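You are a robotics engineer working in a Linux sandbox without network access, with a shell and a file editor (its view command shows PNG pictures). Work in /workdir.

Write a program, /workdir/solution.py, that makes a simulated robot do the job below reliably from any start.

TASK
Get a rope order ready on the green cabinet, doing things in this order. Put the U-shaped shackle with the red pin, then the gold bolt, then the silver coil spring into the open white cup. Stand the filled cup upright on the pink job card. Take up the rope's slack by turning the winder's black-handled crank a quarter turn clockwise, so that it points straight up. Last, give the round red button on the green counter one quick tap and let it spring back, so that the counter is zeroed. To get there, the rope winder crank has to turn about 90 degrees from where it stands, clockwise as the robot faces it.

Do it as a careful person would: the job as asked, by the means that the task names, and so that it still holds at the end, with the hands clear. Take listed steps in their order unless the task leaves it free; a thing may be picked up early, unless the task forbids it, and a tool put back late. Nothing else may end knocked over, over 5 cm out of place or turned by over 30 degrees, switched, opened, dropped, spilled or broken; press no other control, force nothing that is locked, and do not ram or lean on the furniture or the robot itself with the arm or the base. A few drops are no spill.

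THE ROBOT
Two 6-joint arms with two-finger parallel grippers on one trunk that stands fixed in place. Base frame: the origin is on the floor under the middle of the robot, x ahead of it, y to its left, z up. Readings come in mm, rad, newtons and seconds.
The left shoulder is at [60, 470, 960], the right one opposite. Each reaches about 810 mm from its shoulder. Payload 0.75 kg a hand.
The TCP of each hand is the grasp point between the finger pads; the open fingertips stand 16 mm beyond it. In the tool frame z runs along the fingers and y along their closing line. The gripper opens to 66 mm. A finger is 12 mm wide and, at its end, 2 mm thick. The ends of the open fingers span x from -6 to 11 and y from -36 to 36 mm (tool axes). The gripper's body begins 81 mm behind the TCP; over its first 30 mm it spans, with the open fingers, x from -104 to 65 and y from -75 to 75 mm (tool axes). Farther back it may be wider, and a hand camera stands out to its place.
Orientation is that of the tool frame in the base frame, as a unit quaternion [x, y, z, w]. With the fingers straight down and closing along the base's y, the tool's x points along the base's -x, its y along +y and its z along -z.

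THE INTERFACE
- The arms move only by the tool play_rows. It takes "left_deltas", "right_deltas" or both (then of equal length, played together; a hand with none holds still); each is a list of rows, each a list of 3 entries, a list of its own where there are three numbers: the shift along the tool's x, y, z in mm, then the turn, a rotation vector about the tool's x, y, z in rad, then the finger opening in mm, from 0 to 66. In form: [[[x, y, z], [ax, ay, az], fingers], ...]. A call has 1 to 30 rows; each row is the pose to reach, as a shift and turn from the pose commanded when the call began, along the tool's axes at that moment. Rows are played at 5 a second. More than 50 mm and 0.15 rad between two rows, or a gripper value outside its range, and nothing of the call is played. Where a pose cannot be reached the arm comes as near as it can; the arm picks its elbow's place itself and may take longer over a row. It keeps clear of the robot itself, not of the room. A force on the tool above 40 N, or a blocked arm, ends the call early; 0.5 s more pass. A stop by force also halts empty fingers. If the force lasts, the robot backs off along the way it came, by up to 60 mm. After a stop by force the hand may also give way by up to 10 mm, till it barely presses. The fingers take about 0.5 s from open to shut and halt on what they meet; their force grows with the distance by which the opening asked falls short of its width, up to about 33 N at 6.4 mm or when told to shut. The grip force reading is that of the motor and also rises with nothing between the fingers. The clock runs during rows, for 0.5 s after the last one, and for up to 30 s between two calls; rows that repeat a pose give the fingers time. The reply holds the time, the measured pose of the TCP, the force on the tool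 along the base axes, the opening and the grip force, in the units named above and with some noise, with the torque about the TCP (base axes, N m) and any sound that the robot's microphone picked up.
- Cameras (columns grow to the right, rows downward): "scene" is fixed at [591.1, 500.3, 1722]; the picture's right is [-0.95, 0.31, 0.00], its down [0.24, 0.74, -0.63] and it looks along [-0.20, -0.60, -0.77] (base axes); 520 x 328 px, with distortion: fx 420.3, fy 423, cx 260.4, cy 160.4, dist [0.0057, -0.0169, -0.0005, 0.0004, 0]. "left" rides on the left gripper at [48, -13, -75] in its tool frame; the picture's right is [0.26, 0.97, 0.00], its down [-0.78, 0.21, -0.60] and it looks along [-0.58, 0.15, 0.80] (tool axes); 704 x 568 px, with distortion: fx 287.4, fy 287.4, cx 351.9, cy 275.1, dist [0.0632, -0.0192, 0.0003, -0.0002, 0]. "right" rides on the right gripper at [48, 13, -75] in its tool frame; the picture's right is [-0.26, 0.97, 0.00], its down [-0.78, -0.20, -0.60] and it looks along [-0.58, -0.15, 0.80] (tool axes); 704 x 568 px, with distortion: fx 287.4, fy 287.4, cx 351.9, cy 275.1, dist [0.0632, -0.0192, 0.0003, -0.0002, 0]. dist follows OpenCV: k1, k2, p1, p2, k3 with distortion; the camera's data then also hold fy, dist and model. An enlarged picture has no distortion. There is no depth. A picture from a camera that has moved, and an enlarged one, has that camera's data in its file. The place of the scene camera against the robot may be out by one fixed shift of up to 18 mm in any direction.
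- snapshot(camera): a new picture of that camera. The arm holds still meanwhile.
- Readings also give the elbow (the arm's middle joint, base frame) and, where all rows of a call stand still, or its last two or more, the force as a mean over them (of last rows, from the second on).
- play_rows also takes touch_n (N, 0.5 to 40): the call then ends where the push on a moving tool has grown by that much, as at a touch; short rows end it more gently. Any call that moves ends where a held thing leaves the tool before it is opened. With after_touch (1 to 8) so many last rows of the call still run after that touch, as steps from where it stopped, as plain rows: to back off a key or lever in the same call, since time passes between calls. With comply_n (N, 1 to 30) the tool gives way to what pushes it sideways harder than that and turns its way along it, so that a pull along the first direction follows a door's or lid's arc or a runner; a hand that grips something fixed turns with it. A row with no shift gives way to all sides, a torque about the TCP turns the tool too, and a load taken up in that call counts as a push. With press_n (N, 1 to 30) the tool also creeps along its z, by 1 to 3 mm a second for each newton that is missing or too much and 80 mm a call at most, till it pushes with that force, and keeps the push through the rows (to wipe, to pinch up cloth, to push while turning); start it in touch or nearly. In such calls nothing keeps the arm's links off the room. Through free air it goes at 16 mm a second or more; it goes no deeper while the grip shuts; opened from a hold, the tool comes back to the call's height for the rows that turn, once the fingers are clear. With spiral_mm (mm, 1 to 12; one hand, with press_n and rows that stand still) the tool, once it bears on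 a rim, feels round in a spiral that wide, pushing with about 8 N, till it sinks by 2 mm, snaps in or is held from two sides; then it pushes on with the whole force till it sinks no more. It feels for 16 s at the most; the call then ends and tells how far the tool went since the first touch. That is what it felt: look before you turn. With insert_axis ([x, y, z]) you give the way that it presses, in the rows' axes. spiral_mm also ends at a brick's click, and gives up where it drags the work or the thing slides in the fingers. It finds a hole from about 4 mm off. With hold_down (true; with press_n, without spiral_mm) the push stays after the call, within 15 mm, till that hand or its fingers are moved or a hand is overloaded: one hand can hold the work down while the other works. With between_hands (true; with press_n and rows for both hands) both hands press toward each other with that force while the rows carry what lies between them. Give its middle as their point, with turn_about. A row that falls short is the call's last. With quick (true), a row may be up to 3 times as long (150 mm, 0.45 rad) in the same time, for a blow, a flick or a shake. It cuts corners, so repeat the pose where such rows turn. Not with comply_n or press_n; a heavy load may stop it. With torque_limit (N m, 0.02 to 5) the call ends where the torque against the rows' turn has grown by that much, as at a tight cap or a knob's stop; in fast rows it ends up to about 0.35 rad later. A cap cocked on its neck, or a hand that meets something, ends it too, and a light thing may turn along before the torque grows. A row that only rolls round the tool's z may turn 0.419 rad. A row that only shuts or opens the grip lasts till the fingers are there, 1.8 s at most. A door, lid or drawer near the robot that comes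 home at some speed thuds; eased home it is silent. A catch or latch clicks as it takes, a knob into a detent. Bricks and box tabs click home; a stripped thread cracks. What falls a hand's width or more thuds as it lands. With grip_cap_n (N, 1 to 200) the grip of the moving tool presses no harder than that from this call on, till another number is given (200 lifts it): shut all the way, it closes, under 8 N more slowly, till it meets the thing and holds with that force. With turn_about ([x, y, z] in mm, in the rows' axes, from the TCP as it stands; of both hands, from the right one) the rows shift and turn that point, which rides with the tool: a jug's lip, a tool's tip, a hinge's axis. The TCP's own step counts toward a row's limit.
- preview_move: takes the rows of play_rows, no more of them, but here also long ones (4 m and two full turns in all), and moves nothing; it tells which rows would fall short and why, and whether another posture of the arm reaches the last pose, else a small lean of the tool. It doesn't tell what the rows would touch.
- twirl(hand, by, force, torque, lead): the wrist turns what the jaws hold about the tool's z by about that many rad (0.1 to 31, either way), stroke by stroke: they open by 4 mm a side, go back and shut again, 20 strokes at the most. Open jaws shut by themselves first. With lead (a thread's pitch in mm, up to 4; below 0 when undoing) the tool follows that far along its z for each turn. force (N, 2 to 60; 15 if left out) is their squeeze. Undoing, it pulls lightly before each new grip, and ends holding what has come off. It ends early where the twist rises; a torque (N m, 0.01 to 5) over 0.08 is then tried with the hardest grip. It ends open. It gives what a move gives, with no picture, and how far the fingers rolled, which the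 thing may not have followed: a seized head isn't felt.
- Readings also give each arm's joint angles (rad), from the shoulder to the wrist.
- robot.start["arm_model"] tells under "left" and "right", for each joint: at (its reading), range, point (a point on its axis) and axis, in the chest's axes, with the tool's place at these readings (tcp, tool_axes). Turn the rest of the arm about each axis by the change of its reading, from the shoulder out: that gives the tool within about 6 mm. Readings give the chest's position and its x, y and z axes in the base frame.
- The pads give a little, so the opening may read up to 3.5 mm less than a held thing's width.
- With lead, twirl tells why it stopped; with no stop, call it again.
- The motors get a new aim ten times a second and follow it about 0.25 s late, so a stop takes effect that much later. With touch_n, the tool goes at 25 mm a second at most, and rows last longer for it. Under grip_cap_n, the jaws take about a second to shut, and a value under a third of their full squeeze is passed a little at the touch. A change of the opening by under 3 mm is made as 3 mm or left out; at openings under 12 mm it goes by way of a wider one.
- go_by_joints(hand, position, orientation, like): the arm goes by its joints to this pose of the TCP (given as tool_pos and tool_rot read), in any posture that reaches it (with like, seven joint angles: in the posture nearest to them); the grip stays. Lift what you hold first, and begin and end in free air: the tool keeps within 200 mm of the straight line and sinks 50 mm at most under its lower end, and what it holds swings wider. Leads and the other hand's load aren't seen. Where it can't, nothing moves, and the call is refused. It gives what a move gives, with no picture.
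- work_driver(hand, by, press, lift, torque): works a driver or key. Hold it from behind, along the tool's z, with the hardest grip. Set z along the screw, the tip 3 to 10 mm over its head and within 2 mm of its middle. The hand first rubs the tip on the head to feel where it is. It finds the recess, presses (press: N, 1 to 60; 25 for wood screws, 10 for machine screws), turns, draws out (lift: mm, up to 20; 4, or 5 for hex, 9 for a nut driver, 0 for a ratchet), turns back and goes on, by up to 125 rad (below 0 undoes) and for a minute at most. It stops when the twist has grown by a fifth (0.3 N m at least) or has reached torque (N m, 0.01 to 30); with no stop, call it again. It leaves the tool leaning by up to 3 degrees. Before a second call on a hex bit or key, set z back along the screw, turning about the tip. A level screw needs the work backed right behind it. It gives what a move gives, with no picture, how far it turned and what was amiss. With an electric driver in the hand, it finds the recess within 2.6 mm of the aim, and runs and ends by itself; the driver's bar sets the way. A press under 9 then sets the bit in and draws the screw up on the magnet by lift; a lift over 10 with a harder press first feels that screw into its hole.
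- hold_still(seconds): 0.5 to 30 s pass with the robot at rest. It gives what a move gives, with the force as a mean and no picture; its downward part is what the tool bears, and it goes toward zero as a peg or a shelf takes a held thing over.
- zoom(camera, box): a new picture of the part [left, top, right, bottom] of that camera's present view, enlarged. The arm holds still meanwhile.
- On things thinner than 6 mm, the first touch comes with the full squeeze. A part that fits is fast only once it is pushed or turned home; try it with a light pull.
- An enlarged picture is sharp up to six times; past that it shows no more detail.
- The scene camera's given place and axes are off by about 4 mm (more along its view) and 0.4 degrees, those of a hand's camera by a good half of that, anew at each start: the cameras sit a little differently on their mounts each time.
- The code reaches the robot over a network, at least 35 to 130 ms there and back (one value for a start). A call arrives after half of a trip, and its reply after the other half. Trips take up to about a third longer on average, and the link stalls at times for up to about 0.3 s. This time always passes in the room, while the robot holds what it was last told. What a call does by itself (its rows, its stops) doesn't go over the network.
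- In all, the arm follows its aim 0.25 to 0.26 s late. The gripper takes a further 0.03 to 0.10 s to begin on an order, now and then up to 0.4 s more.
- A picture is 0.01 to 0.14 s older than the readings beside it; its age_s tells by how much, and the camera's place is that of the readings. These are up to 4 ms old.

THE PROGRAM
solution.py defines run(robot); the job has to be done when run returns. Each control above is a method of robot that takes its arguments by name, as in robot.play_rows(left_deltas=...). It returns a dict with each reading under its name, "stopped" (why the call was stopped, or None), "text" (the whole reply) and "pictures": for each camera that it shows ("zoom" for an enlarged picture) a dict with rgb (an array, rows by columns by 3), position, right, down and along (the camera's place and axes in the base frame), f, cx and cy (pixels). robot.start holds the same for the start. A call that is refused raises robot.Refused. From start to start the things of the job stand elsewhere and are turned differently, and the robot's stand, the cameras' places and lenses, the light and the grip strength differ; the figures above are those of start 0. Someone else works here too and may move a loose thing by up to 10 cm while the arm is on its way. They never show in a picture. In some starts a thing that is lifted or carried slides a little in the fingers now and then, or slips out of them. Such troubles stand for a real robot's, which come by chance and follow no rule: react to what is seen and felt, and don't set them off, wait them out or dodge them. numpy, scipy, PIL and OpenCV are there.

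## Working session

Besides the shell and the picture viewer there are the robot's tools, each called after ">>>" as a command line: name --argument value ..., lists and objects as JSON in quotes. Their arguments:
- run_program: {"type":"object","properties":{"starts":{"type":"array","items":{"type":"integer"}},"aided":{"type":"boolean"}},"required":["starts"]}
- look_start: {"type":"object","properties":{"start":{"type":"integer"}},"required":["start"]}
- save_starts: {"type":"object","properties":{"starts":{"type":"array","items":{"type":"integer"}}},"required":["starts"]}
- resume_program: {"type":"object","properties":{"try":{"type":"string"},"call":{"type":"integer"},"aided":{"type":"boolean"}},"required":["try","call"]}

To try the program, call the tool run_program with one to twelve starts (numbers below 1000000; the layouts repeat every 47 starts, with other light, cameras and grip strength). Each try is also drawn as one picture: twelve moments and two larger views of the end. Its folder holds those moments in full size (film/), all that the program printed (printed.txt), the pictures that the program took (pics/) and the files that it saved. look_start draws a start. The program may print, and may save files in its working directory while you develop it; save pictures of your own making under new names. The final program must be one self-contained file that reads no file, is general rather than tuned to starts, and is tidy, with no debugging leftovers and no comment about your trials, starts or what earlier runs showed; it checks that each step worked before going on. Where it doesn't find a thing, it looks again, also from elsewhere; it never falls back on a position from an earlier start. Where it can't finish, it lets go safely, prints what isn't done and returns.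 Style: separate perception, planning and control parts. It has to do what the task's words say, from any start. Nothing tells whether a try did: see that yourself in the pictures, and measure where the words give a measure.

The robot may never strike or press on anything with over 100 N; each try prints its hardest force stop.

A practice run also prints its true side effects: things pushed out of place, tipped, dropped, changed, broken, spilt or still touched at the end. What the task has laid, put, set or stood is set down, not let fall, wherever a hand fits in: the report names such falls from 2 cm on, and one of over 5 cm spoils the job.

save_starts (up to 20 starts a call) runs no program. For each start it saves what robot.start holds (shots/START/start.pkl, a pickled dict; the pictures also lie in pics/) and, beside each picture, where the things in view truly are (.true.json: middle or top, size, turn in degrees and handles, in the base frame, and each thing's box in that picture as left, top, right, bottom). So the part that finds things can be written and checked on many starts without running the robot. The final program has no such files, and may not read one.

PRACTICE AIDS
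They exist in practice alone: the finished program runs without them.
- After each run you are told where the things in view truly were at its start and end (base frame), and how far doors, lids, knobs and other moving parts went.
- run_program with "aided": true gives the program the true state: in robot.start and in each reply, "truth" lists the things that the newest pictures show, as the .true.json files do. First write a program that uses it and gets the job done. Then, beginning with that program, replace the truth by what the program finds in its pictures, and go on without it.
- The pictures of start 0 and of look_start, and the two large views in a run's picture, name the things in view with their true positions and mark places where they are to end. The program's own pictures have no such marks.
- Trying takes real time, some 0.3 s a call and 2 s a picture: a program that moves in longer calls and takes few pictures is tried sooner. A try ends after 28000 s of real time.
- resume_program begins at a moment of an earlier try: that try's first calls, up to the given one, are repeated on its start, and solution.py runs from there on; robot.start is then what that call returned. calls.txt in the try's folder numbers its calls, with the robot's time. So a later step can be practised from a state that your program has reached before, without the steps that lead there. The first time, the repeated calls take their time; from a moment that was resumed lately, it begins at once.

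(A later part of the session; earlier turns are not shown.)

View /workdir/view/s1.png

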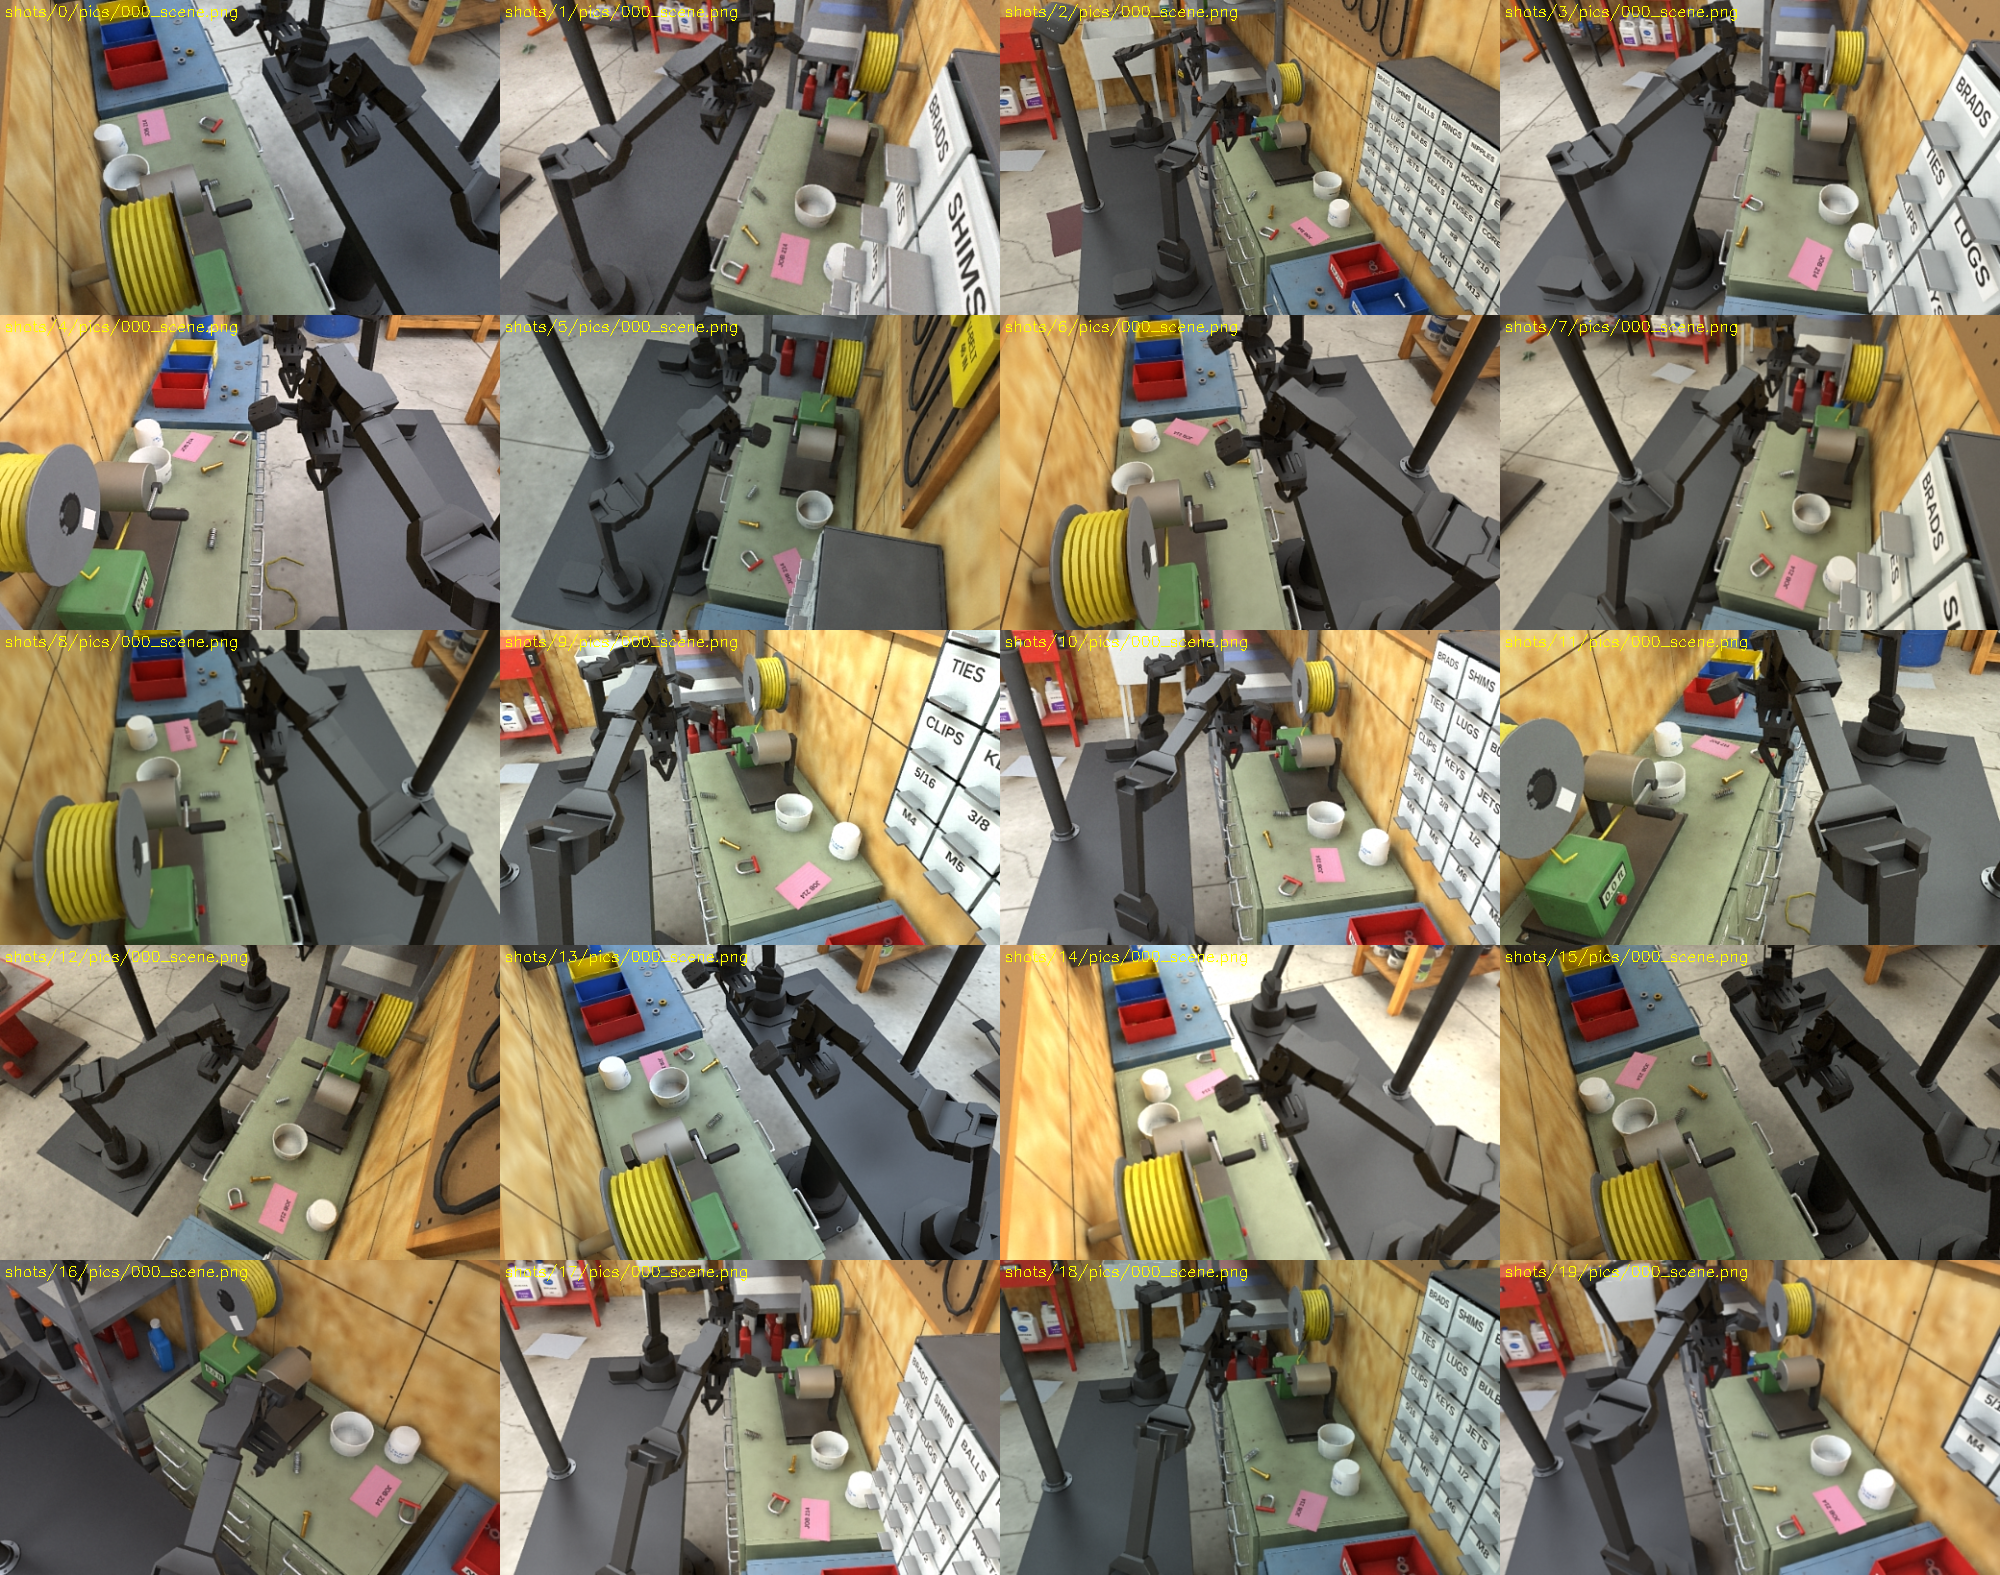

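View /workdir/view/r1.png

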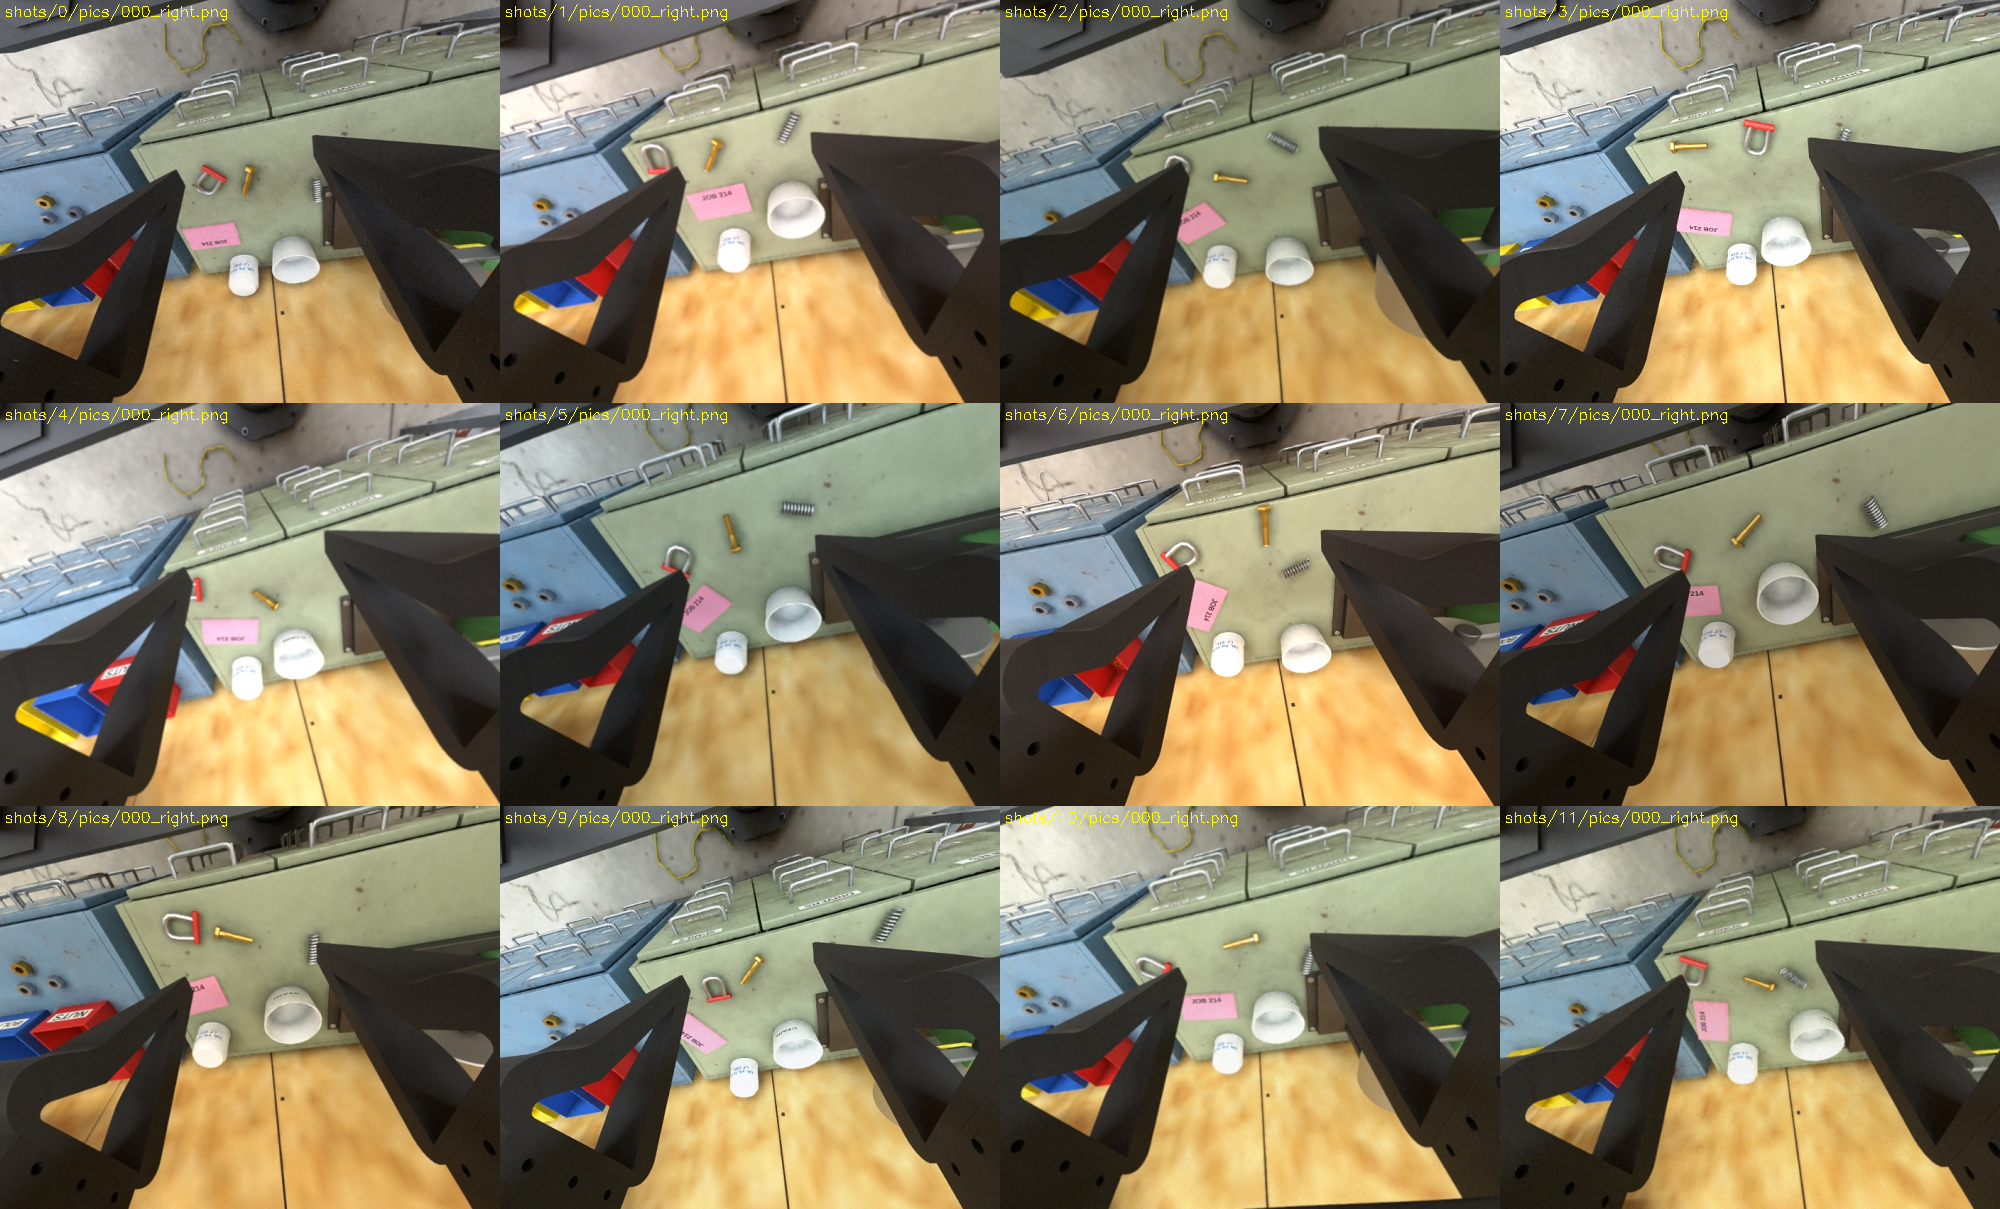

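View /workdir/view/l1.png

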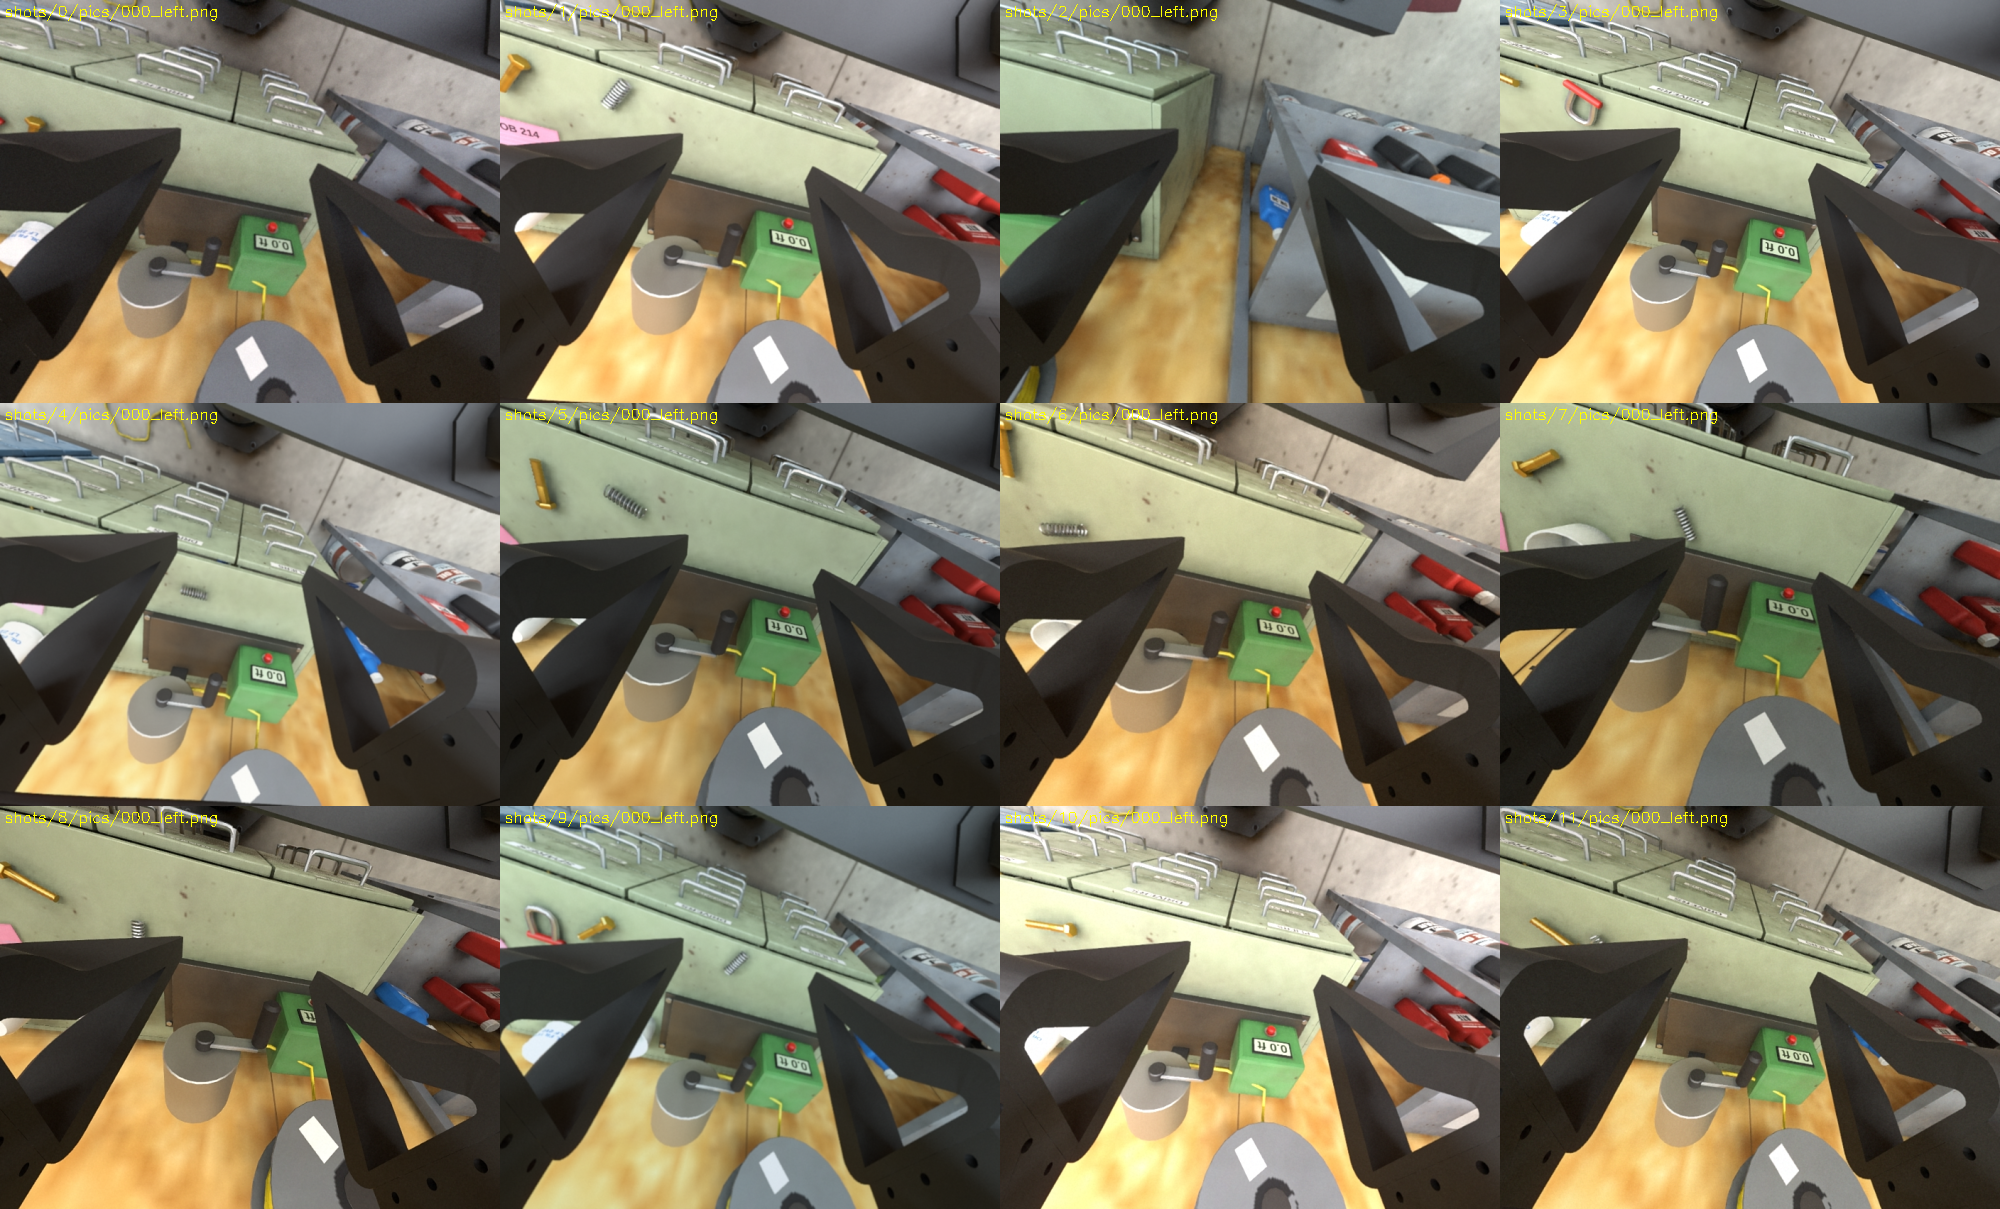

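```bash
cd /workdir; cat > dev/common.py <<'E'
import json,pickle,numpy as np,cv2
from scipy.spatial.transform import Rotation as Rot
def truth(s):
    T={}
    for c in ['scene','left','right']:
        for t in json.load(open(f'/workdir/shots/{s}/pics/000_{c}.true.json'))['things']:
            T.setdefault(t['name'],t)
    return T
def start(s): return pickle.load(open(f'/workdir/shots/{s}/start.pkl','rb'))
def KD(p):
    K=np.array([[p['f'],0,p['cx']],[0,p.get('fy',p['f']),p['cy']],[0,0,1.]])
    return K,np.array(p.get('dist',np.zeros(5)),float)
def camR(p):
    R=np.array([p['right'],p['down'],p['along']],float).T
    u,_,v=np.linalg.svd(R); return u@v
def proj(p,X,R=None,t=None):
    K,D=KD(p)
    R=camR(p) if R is None else R; t=np.array(p['position']) if t is None else t
    Xc=(np.atleast_2d(X)-t)@R
    return cv2.projectPoints(Xc.astype(float),np.zeros(3),np.zeros(3),K,D)[0][:,0]
E
cat > dev/reach.py <<'E'
from common import *
from scipy.optimize import least_squares
for s in range(47):
    T=truth(s); d=start(s)
    o=[]
    for n in ['shackle','hex bolt','coil spring','stain cup','index card']:
        c=np.array(T[n]['centre'][:2]); o.append('%4d/%4d'%(np.hypot(*(c-[60,-470])),np.hypot(*(c-[60,470]))))
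    pv=np.array(T['rope winder crank']['pivot'])
    rel=['%4d,%4d'%tuple(np.array(T[n]['centre'][:2])-pv[:2]) for n in ['shackle','hex bolt','coil spring','stain cup','index card']]
    p=d['pictures']['right']
    th=[t for t in json.load(open(f'/workdir/shots/{s}/pics/000_right.true.json'))['things'] if 'box' in t and t['name'] in ['shackle','hex bolt','coil spring','stain cup','index card']]
    e=[np.array([(t['box'][0]+t['box'][2])/2,(t['box'][1]+t['box'][3])/2])-proj(p,np.array(t['centre']))[0] for t in th]
    print(s,' '.join(o),'|',' '.join(rel),'| px err',np.round(np.median(e,0)) if e else None, p['f'],p['dist'][:2])
E
cd dev; python3 reach.py
```

```text
0  411/ 870  453/ 804  571/ 721  691/ 891  547/ 982 |  -80,-323  -72,-245  -22,-113  162,-178   75,-364 | px err [-12.   2.] 287.4 [ 0.0632 -0.0192]
1  307/ 838  378/ 751  471/ 616  569/ 714  456/ 823 | -139,-384 -123,-284 -140,-144   22,-159  -10,-310 | px err [-9.  3.] 287.4 [ 0.0632 -0.0192]
2  339/ 912  413/ 845  441/ 726  664/ 930  473/ 999 | -132,-341  -88,-249 -130,-137  158,-186   10,-372 | px err [9. 2.] 287.4 [ 0.0632 -0.0192]
3  426/ 740  347/ 839  555/ 642  639/ 867  509/ 966 | -134,-205 -151,-321  -90, -65  111,-193   37,-369 | px err [-5. -1.] 287.4 [ 0.0632 -0.0192]
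4  395/ 885  521/ 793  668/ 582  675/ 867  540/ 915 | -139,-394  -70,-250  -99,  -3   89,-218    0,-350 | px err [ 1. 10.] 287.4 [ 0.0632 -0.0192]
5  371/ 863  405/ 753  475/ 649  600/ 793  488/ 931 |  -69,-333  -95,-224 -106,-114   94,-153   59,-345 | px err [-10.  -6.] 287.4 [ 0.0632 -0.0192]
6  390/ 749  488/ 598  579/ 606  723/ 745  483/ 810 | -112,-378 -139,-224  -48,-177  154,-177    7,-385 | px err [-20.   6.] 287.4 [ 0.0632 -0.0192]
7  361/ 768  456/ 629  643/ 473  568/ 660  439/ 822 |  -77,-355  -93,-210  -63,  -9   34,-170   25,-367 | px err [-5.  8.] 287.4 [ 0.0632 -0.0192]
8  331/ 745  412/ 677  545/ 583  588/ 697  432/ 831 | -124,-347  -95,-264  -48,-133   76,-184   22,-378 | px err [-1.  0.] 287.4 [ 0.0632 -0.0192]
9  465/ 752  501/ 671  681/ 471  693/ 759  528/ 892 |  -91,-296 -115,-216 -135,  19   92,-161   31,-385 | px err [-12.  -0.] 287.4 [ 0.0632 -0.0192]
10  374/ 920  439/ 750  562/ 687  606/ 818  510/ 919 |  -98,-386 -115,-207  -52, -93   62,-171   25,-321 | px err [-16. -20.] 287.4 [ 0.0632 -0.0192]
11  385/ 807  495/ 719  546/ 666  670/ 738  504/ 880 | -132,-378  -86,-255  -80,-187   64,-161    6,-387 | px err [ 1. -7.] 287.4 [ 0.0632 -0.0192]
12  390/ 967  447/ 909  560/ 631  534/ 803  518/ 993 |  -73,-377  -34,-294  -94,  -5   -4,-151   51,-342 | px err [-12.   9.] 287.4 [ 0.0632 -0.0192]
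13  396/ 878  390/ 782  564/ 646  531/ 807  493/ 918 |  -90,-387 -141,-304  -80,-113   -4,-256   10,-379 | px err [ 4. -5.] 287.4 [ 0.0632 -0.0192]
14  336/ 818  458/ 592  584/ 456  627/ 708  421/ 722 |  -72,-406 -127,-185 -138, -39  113,-168  -51,-293 | px err [ 14. -37.] 287.4 [ 0.0632 -0.0192]
15  356/ 857  456/ 780  546/ 772  629/ 850  521/ 983 | -135,-334  -83,-223  -11,-169   96,-184   52,-380 | px err [-3. -8.] 287.4 [ 0.0632 -0.0192]
16  492/1213  264/ 997  396/ 926  534/1046  468/1133 |   46,-415 -146,-252  -26,-133  123,-191   48,-327 | px err [-4.  2.] 287.4 [ 0.0632 -0.0192]
17  460/ 783  596/ 706  626/ 530  699/ 762  523/ 877 |  -77,-324  -12,-186 -125, -51   98,-159   21,-374 | px err [17. 16.] 287.4 [ 0.0632 -0.0192]
18  406/ 771  480/ 674  539/ 594  718/ 769  475/ 854 | -133,-339 -132,-229 -143,-143  116,-151  -30,-378 | px err [-5.  6.] 287.4 [ 0.0632 -0.0192]
19  344/ 974  359/ 852  525/ 695  568/ 918  487/1017 | -117,-402 -134,-278  -77, -70   75,-237   25,-384 | px err [-9.  2.] 287.4 [ 0.0632 -0.0192]
20  381/ 749  409/ 636  462/ 656  661/ 726  462/ 823 |  -71,-331 -137,-236  -63,-225  150,-158   45,-357 | px err [-6. 10.] 287.4 [ 0.0632 -0.0192]
21  454/ 767  492/ 671  637/ 504  623/ 753  445/ 882 |  -92,-263 -123,-171 -139,  21   38,-155  -45,-369 | px err [-3. -3.] 287.4 [ 0.0632 -0.0192]
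22  347/ 890  449/ 740  528/ 611  605/ 827  508/ 932 | -131,-368 -113,-194 -139, -60   65,-179   27,-335 | px err [ 3. 11.] 287.4 [ 0.0632 -0.0192]
23  382/ 912  473/ 773  555/ 770  654/ 944  476/ 981 |  -92,-325  -72,-159   -5,-112  155,-207   10,-352 | px err [ 2. -0.] 287.4 [ 0.0632 -0.0192]
24  323/ 947  372/ 830  450/ 761  505/ 902  461/1009 | -140,-382 -132,-253  -99,-161   15,-257    0,-389 | px err [ 1. -6.] 287.4 [ 0.0632 -0.0192]
25  345/ 711  462/ 576  551/ 513  617/ 708  390/ 780 | -137,-316 -141,-173 -110, -88  105,-174  -42,-353 | px err [ 21. -10.] 287.4 [ 0.0632 -0.0192]
26  285/ 868  329/ 788  503/ 612  548/ 842  389/ 898 |  -97,-368  -96,-283  -61, -75  127,-227   10,-359 | px err [  4. -13.] 287.4 [ 0.0632 -0.0192]
27  351/ 808  311/ 749  545/ 553  550/ 752  445/ 864 |  -63,-292 -142,-257  -75, -15   81,-150   48,-302 | px err [-10.  22.] 287.4 [ 0.0632 -0.0192]
28  334/ 824  393/ 760  600/ 696  653/ 834  451/ 881 | -121,-362 -102,-285   34,-126  156,-203   10,-365 | px err [-3. 13.] 287.4 [ 0.0632 -0.0192]
29  318/ 811  504/ 522  582/ 545  636/ 718  472/ 685 |  -93,-406 -154,-120  -48, -88  126,-169  -31,-241 | px err [-15.  10.] 287.4 [ 0.0632 -0.0192]
30  442/ 790  506/ 736  633/ 623  712/ 701  564/ 857 | -139,-388 -116,-312  -93,-153   18,-152   -3,-382 | px err [56. -8.] 287.4 [ 0.0632 -0.0192]
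31  396/ 914  379/ 824  611/ 614  626/ 854  523/ 958 |  -79,-371 -129,-295  -67, -12   95,-190   48,-353 | px err [ 4. 10.] 287.4 [ 0.0632 -0.0192]
32  349/ 892  418/ 747  526/ 633  629/ 825  477/ 945 | -129,-369 -137,-214 -123, -76   83,-162    3,-364 | px err [3. 9.] 287.4 [ 0.0632 -0.0192]
33  231/ 883  312/ 745  441/ 777  613/ 806  428/ 891 | -144,-397 -144,-254    3,-228  161,-156   43,-335 | px err [  0. -12.] 287.4 [ 0.0632 -0.0192]
34  443/ 732  562/ 647  570/ 701  679/ 755  478/ 811 | -124,-291  -81,-165  -36,-199   80,-168  -47,-339 | px err [19.  4.] 287.4 [ 0.0632 -0.0192]
35  324/ 889  456/ 592  532/ 595  563/ 798  432/ 902 |  -53,-375 -129, -86  -49, -48  117,-180   51,-344 | px err [-0. 11.] 287.4 [ 0.0632 -0.0192]
36  397/ 822  480/ 751  657/ 503  593/ 714  525/ 847 | -113,-386  -79,-288 -124, -15   -9,-194   10,-345 | px err [-32.   3.] 287.4 [ 0.0632 -0.0192]
37  382/ 954  450/ 928  399/ 880  664/1012  521/1042 | -133,-367  -76,-311 -137,-288  135,-270   10,-394 | px err [-10.  -7.] 287.4 [ 0.0632 -0.0192]
38  450/ 849  376/ 826  594/ 581  605/ 839  531/ 992 |  -53,-286 -130,-298 -107,  -2   72,-190   63,-384 | px err [-5.  4.] 287.4 [ 0.0632 -0.0192]
39  309/ 812  367/ 706  437/ 772  590/ 803  369/ 883 | -101,-310 -118,-204   -4,-226  141,-168  -13,-352 | px err [  9. -11.] 287.4 [ 0.0632 -0.0192]
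40  655/ 618  540/ 592  732/ 521  793/ 740  598/ 813 |  -30,-185 -144,-241  -56, -69  145,-167   53,-372 | px err None 287.4 [ 0.0632 -0.0192]
41  397/ 868  506/ 722  668/ 606  616/ 781  497/ 920 | -143,-377 -125,-201  -80, -18   -1,-183  -36,-379 | px err [ 6. 12.] 287.4 [ 0.0632 -0.0192]
42  445/ 797  512/ 624  597/ 587  693/ 824  541/ 940 |  -83,-293 -142,-128  -99, -54  130,-166   59,-374 | px err [-3. 13.] 287.4 [ 0.0632 -0.0192]
43  413/ 869  494/ 763  437/ 707  685/ 845  547/ 939 |  -78,-371  -59,-240 -147,-225  135,-190   64,-370 | px err [7. 3.] 287.4 [ 0.0632 -0.0192]
44  354/ 830  393/ 710  598/ 457  674/ 741  484/ 753 |  -49,-410  -88,-296 -122, -31  168,-160   26,-287 | px err [-5.  3.] 287.4 [ 0.0632 -0.0192]
45  270/ 848  353/ 777  402/ 638  557/ 906  397/ 881 | -121,-354  -80,-265 -143,-141  161,-282   12,-339 | px err [ 2. -4.] 287.4 [ 0.0632 -0.0192]
46  385/ 725  597/ 614  642/ 495  706/ 731  485/ 819 | -134,-361  -27,-171  -93, -71  134,-179   13,-392 | px err [ 46. -17.] 287.4 [ 0.0632 -0.0192]
```

```bash
cd /workdir; cat > solution.py <<'E'
import numpy as np, pickle
from scipy.spatial.transform import Rotation as Rot
LOG=[]
def run(robot):
    st=robot.start
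    cmd={h:(np.array(st[h+'_tool_pos']),Rot.from_quat(st[h+'_tool_rot'])) for h in ('left','right')}
    def log(tag,r,**k):
        r=dict(r); LOG.append((tag,r,k)); 
        print('==',tag,k,list(r.get('pictures',{}).keys())); print(r['text'])
    def move(h,p,R,g=66,step=30,**kw):
        p0,R0=cmd[h]
        d=R0.inv().apply(np.array(p)-p0); w=(R0.inv()*R).as_rotvec()
        n=int(max(1,np.ceil(np.linalg.norm(d)/step),np.ceil(np.linalg.norm(w)/0.1)))
        rows=[[list(d*i/n),list(w*i/n),g] for i in range(1,n+1)]
        r=robot.preview_move(**{h+'_deltas':rows}); log('preview',r)
        r=robot.play_rows(**{h+'_deltas':rows},**kw)
        cmd[h]=(np.array(p,float),R)
        log('move',r,cmd=(list(p),list(R.as_quat())))
        return r
    print([k for k in dir(robot) if not k.startswith('_')])
    print(st.keys()); print(st['truth'])
    D=Rot.from_quat([0,1,0,0])
    T={t['name']:t for t in (st['truth'] if isinstance(st['truth'],list) else st['truth']['things'])}
    move('right',[400,-250,1080],D)
    log('snap',robot.snapshot(camera='right'))
    move('right',[420,-280,980],D)
    log('snap',robot.snapshot(camera='right'))
    log('hold',robot.hold_still(seconds=1))
    log('zoom',robot.zoom(camera='right',box=[200,100,500,340]))
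    move('right',[420,-280,980],D,g=20)
    log('snap',robot.snapshot(camera='right'))
    move('right',[420,-280,980],D,g=0)
    log('snap',robot.snapshot(camera='right'))
    log('snap',robot.snapshot(camera='scene'))
    pickle.dump(LOG,open('log.pkl','wb'))
E
```

```text
(no output)
```

>>> run_program --starts '[0]' --aided true

```text
start 0: the program ran to its end; ended at 8 s after 15 calls; force stops 0; side effects: none; picture: runs/004_start0/film.png
truly, at the start (base frame, mm): shackle middle [440.0, -313.0, 885.0], turned -47.0 degrees; stain cup middle [682.0, -168.0, 910.0], turned 93.0 degrees; hex bolt middle [448.0, -235.0, 891.0], turned -24.0 degrees; coil spring middle [498.0, -103.0, 889.0], turned 3.0 degrees; index card middle [595.0, -354.0, 881.0], turned -91.0 degrees; rope winder crank middle [584.0, 12.0, 1050.0], turned to 90.0 degrees (shut 0.0, open 360.0); counter reset button middle [511.0, 195.0, 935.0], slid to -0.0 (shut 0.0, open 6.0); rope reel middle [630.0, 200.0, 1180.0], turned to 55.8 degrees (shut 0.0, open 360.0); stock spares drawer middle [462.0, -293.0, 778.0], slid to 0.0 (shut 0.0, open 288.0); stock pliers drawer middle [462.0, 193.0, 778.0], slid to 0.0 (shut 0.0, open 288.0); screwdriver middle [461.0, 44.0, 746.0], turned 0.0 degrees; carburetor middle [417.0, -348.0, 763.0], turned -84.0 degrees; stock drivers drawer middle [462.0, -50.0, 778.0], slid to 0.0 (shut 0.0, open 288.0); screwdriver middle [497.0, -101.0, 746.0], turned 21.0 degrees
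truly, at the end (base frame, mm): shackle middle [440.0, -313.0, 885.0], turned -47.0 degrees; stain cup middle [682.0, -168.0, 910.0], turned 93.0 degrees; hex bolt middle [448.0, -235.0, 891.0], turned -24.0 degrees; coil spring middle [498.0, -103.0, 889.0], turned 3.0 degrees; index card middle [595.0, -354.0, 881.0], turned -91.0 degrees; rope winder crank middle [584.0, 12.0, 1050.0], turned to 90.0 degrees (shut 0.0, open 360.0); counter reset button middle [511.0, 195.0, 935.0], slid to -0.0 (shut 0.0, open 6.0); stock spares drawer middle [462.0, -293.0, 778.0], slid to 0.0 (shut 0.0, open 288.0); carburetor middle [417.0, -348.0, 763.0], turned -84.0 degrees; screwdriver middle [497.0, -101.0, 746.0], turned 21.0 degrees; new oil filter middle [713.0, -300.0, 918.0], turned -90.0 degrees; stock drivers drawer middle [462.0, -50.0, 778.0], slid to 0.0 (shut 0.0, open 288.0); stock brushes drawer middle [462.0, -293.0, 641.0], slid to 0.0 (shut 0.0, open 288.0); hex nut middle [456.0, -612.0, 886.0], turned -81.0 degrees; rope reel middle [630.0, 200.0, 1180.0], turned to 55.8 degrees (shut 0.0, open 360.0); nut bin middle [600.0, -600.0, 917.0], turned -90.0 degrees
truly, parts that move: rope winder crank turns from 0 (shut) to 360 (open) degrees: 90 at the start, 90 to 90 on the way, 90 at the end; counter reset button slides from 0 (shut) to 6 (open) mm: -0 at the start, -0 to -0 on the way, -0 at the end; rope reel turns from 0 (shut) to 360 (open) degrees: 55.8 at the start, 55.8 to 55.8 on the way, 55.8 at the end; stock spares drawer slides from 0 (shut) to 288 (open) mm: 0 at the start, 0 to 0 on the way, 0 at the end; stock pliers drawer slides from 0 (shut) to 288 (open) mm: 0 at the start, 0 to 0 on the way, 0 at the end; stock drivers drawer slides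 from 0 (shut) to 288 (open) mm: 0 at the start, 0 to 0 on the way, 0 at the end; stock brushes drawer slides from 0 (shut) to 288 (open) mm: 0 at the start, 0 to 0 on the way, 0 at the end
wrist_force: [2.6, 1.6, 7.3]
right_mean force: [1.75, 1.92, 6.84]
right_wrist_torque: [-0.26, 0.19, -0.03]
right_grip_width: 66.1
right_grip_force: 0.1
right_joint angles: [0.485, 0.176, 0.0, 1.592, 0.005, 1.365, 0.483]
right_elbow: [157.9, -418.0, 1245.0]
chest position: [-0.1, 0.0, 959.9]
chest axes: [[1.0, 0.0, 0.0], [0.0, 1.0, 0.0], [0.0, 0.0, 1.0]]
== zoom {} ['zoom']
2.39 times; it has an f, cx and cy of its own
== preview {} []
every row is in reach
== move {'cmd': ([420, -280, 980], [np.float64(0.0), np.float64(1.0), np.float64(0.0), np.float64(0.0)])} []
time: 6.4
left_tool_pos: [277.4, 85.3, 1154.6]
left_tool_rot: [0.001, 1.0, 0.005, -0.003]
left_wrist_force: [3.6, -5.7, 5.3]
left_mean force: [2.73, -5.98, 5.54]
left_wrist_torque: [0.22, 0.02, 0.06]
left_grip_width: 66.1
left_grip_force: 0.0
left_joint angles: [1.056, 0.456, 0.0, 0.588, 0.002, 2.112, 1.054]
left_elbow: [151.0, 308.8, 1203.0]
right_tool_pos: [420.2, -279.1, 984.8]
right_tool_rot: [0.0, 1.0, 0.006, 0.004]
right_wrist_force: [4.8, 2.3, 6.6]
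right_mean force: [3.15, 2.14, 6.4]
right_wrist_torque: [-0.06, 0.37, -0.04]
right_grip_width: 20.6
right_grip_force: 0.1
right_joint angles: [0.483, 0.176, 0.0, 1.597, 0.009, 1.356, 0.48]
right_elbow: [159.0, -418.0, 1244.9]
right joints allow a turn about the tool's z of: [2.443, -3.491]
chest position: [-0.1, 0.0, 959.9]
chest axes: [[1.0, 0.0, 0.0], [0.0, 1.0, 0.0], [0.0, 0.0, 1.0]]
== snap {} ['right']
taken
== preview {} []
every row is in reach
== move {'cmd': ([420, -280, 980], [np.float64(0.0), np.float64(1.0), np.float64(0.0), np.float64(0.0)])} []
time: 7.7
left_tool_pos: [277.4, 85.3, 1154.6]
left_tool_rot: [0.001, 1.0, 0.005, -0.003]
left_wrist_force: [3.4, -5.7, 4.6]
left_mean force: [2.91, -4.96, 4.82]
left_wrist_torque: [0.23, 0.1, 0.02]
left_grip_width: 66.1
left_grip_force: 0.1
left_joint angles: [1.056, 0.456, 0.0, 0.588, 0.002, 2.112, 1.054]
left_elbow: [151.0, 308.8, 1203.0]
right_tool_pos: [420.2, -279.2, 983.6]
right_tool_rot: [0.0, 1.0, 0.005, 0.002]
right_wrist_force: [4.4, 3.1, 5.2]
right_mean force: [-1.55, -0.31, 2.68]
right_wrist_torque: [-0.12, 0.33, -0.01]
right_grip_width: 0.0
right_grip_force: 23.0
right_joint angles: [0.483, 0.18, 0.0, 1.597, 0.009, 1.358, 0.48]
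right_elbow: [159.0, -418.0, 1244.9]
right joints allow a turn about the tool's z of: [2.443, -3.491]
chest position: [-0.1, 0.0, 959.9]
chest axes: [[1.0, 0.0, 0.0], [0.0, 1.0, 0.0], [0.0, 0.0, 1.0]]
== snap {} ['right']
taken
== snap {} ['scene']
taken
```

```bash
cd /workdir; ls -R runs/004_start0; cat runs/004_start0/calls.txt; head -c 9000 runs/004_start0/printed.txt | cut -c1-400 | grep -v "^left"
```

```text
runs/004_start0:
calls.txt
film
film.png
log.pkl
pics
printed.txt
solution.py

runs/004_start0/film:
00_0s.png
01_0s.png
02_5s.png
03_5s.png
04_5s.png
05_5s.png
06_8s.png
07_8s.png
08_8s.png
09_8s.png
10_8s.png
11_8s.png

runs/004_start0/pics:
000_left.json
000_left.png
000_right.json
000_right.png
000_scene.json
000_scene.png
003_right.json
003_right.png
006_right.json
006_right.png
009_zoom.json
009_zoom.png
012_right.json
012_right.png
015_right.json
015_right.png
016_scene.json
016_scene.png
1 0.1 s preview_move
2 1.7 s play_rows
3 1.8 s snapshot
4 2.0 s preview_move
5 3.4 s play_rows
6 3.5 s snapshot
7 5.1 s hold_still
8 5.2 s zoom
9 5.4 s preview_move
10 6.4 s play_rows
11 6.5 s snapshot
12 6.6 s preview_move
13 7.7 s play_rows
14 7.8 s snapshot
15 7.9 s snapshot
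['Refused', 'start']
dict_keys(['stopped', 'text', 'time', 'left_tool_pos', 'left_tool_rot', 'left_wrist_force', 'left_wrist_torque', 'left_grip_width', 'left_grip_force', 'left_joint angles', 'left_elbow', 'right_tool_pos', 'right_tool_rot', 'right_wrist_force', 'right_wrist_torque', 'right_grip_width', 'right_grip_force', 'right_joint angles', 'right_elbow', 'chest position', 'chest axes', 'truth', 'pictures', 'arm_
[{'name': 'shackle', 'centre': [440.0, -313.0, 885.0], 'size': [61.0, 52.0, 12.0], 'yaw': -47.0, 'tilt': 1, 'foot_top_z': [879.0, 892.0]}, {'name': 'stain cup', 'centre': [682.0, -168.0, 910.0], 'size': [110.0, 105.0, 60.0], 'yaw': 93.0, 'tilt': 0, 'foot_top_z': [880.0, 940.0]}, {'name': 'hex bolt', 'centre': [448.0, -235.0, 891.0], 'size': [63.0, 19.0, 22.0], 'yaw': -24.0, 'tilt': 0, 'foot_top_z'
== preview {} []
every row is in reach
== move {'cmd': ([400, -250, 1080], [np.float64(0.0), np.float64(1.0), np.float64(0.0), np.float64(0.0)])} []
time: 1.7
right_tool_pos: [398.1, -249.1, 1087.5]
right_tool_rot: [0.0, 1.0, 0.004, 0.004]
right_wrist_force: [1.5, 1.8, 7.3]
right_wrist_torque: [-0.27, 0.16, -0.05]
right_grip_width: 66.1
right_grip_force: 0.1
right_joint angles: [0.578, 0.152, 0.0, 1.286, 0.003, 1.693, 0.578]
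right_elbow: [147.0, -413.0, 1247.0]
right joints allow a turn about the tool's z of: [2.443, -3.491]
chest position: [-0.1, 0.0, 959.9]
chest axes: [[1.0, 0.0, 0.0], [0.0, 1.0, 0.0], [0.0, 0.0, 1.0]]
== snap {} ['right']
taken
== preview {} []
every row is in reach
== move {'cmd': ([420, -280, 980], [np.float64(0.0), np.float64(1.0), np.float64(0.0), np.float64(0.0)])} []
time: 3.4
right_tool_pos: [419.8, -279.0, 987.5]
right_tool_rot: [0.0, 1.0, 0.004, 0.004]
right_wrist_force: [3.4, 2.9, 6.3]
right_wrist_torque: [-0.23, 0.2, 0.0]
right_grip_width: 66.1
right_grip_force: 0.0
right_joint angles: [0.485, 0.176, 0.0, 1.588, 0.005, 1.367, 0.483]
right_elbow: [157.9, -418.0, 1245.0]
right joints allow a turn about the tool's z of: [2.443, -3.491]
chest position: [-0.1, 0.0, 959.9]
chest axes: [[1.0, 0.0, 0.0], [0.0, 1.0, 0.0], [0.0, 0.0, 1.0]]
== snap {} ['right']
taken
== hold {} []
time: 5.1
right_tool_pos: [420.0, -279.2, 986.5]
right_tool_rot: [0.0, 1.0, 0.004, 0.003]
right_wrist_force: [2.6, 1.6, 7.3]
right_mean force: [1.75, 1.92, 6.84]
right_wrist_torque: [-0.26, 0.19, -0.03]
right_grip_width: 66.1
right_grip_force: 0.1
right_joint angles: [0.485, 0.176, 0.0, 1.592, 0.005, 1.365, 0.483]
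right_elbow: [157.9, -418.0, 1245.0]
chest position: [-0.1, 0.0, 959.9]
chest axes: [[1.0, 0.0, 0.0], [0.0, 1.0, 0.0], [0.0, 0.0, 1.0]]
== zoom {} ['zoom']
2.39 times; it has an f, cx and cy of its own
== preview {} []
every row is in reach
== move {'cmd': ([420, -280, 980], [np.float64(0.0), np.float64(1.0), np.float64(0.0), np.float64(0.0)])} []
time: 6.4
right_tool_pos: [420.2, -279.1, 984.8]
right_tool_rot: [0.0, 1.0, 0.006, 0.004]
right_wrist_force: [4.8, 2.3, 6.6]
right_mean force: [3.15, 2.14, 6.4]
right_wrist_torque: [-0.06, 0.37, -0.04]
right_grip_width: 20.6
right_grip_force: 0.1
right_joint angles: [0.483, 0.176, 0.0, 1.597, 0.009, 1.356, 0.48]
right_elbow: [159.0, -418.0, 1244.9]
right joints allow a turn about the tool's z of: [2.443, -3.491]
chest position: [-0.1, 0.0, 959.9]
chest axes: [[1.0, 0.0, 0.0], [0.0, 1.0, 0.0], [0.0, 0.0, 1.0]]
== snap {} ['right']
taken
== preview {} []
every row is in reach
== move {'cmd': ([420, -280, 980], [np.float64(0.0), np.float64(1.0), np.float64(0.0), np.float64(0.0)])} []
time: 7.7
right_tool_pos: [420.2, -279.2, 983.6]
right_tool_rot: [0.0, 1.0, 0.005, 0.002]
right_wrist_force: [4.4, 3.1, 5.2]
right_mean force: [-1.55, -0.31, 2.68]
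right_wrist_torque: [-0.12, 0.33, -0.01]
right_grip_width: 0.0
right_grip_force: 23.0
right_joint angles: [0.483, 0.18, 0.0, 1.597, 0.009, 1.358, 0.48]
right_elbow: [159.0, -418.0, 1244.9]
right joints allow a turn about the tool's z of: [2.443, -3.491]
chest position: [-0.1, 0.0, 959.9]
chest axes: [[1.0, 0.0, 0.0], [0.0, 1.0, 0.0], [0.0, 0.0, 1.0]]
== snap {} ['right']
taken
== snap {} ['scene']
taken
```

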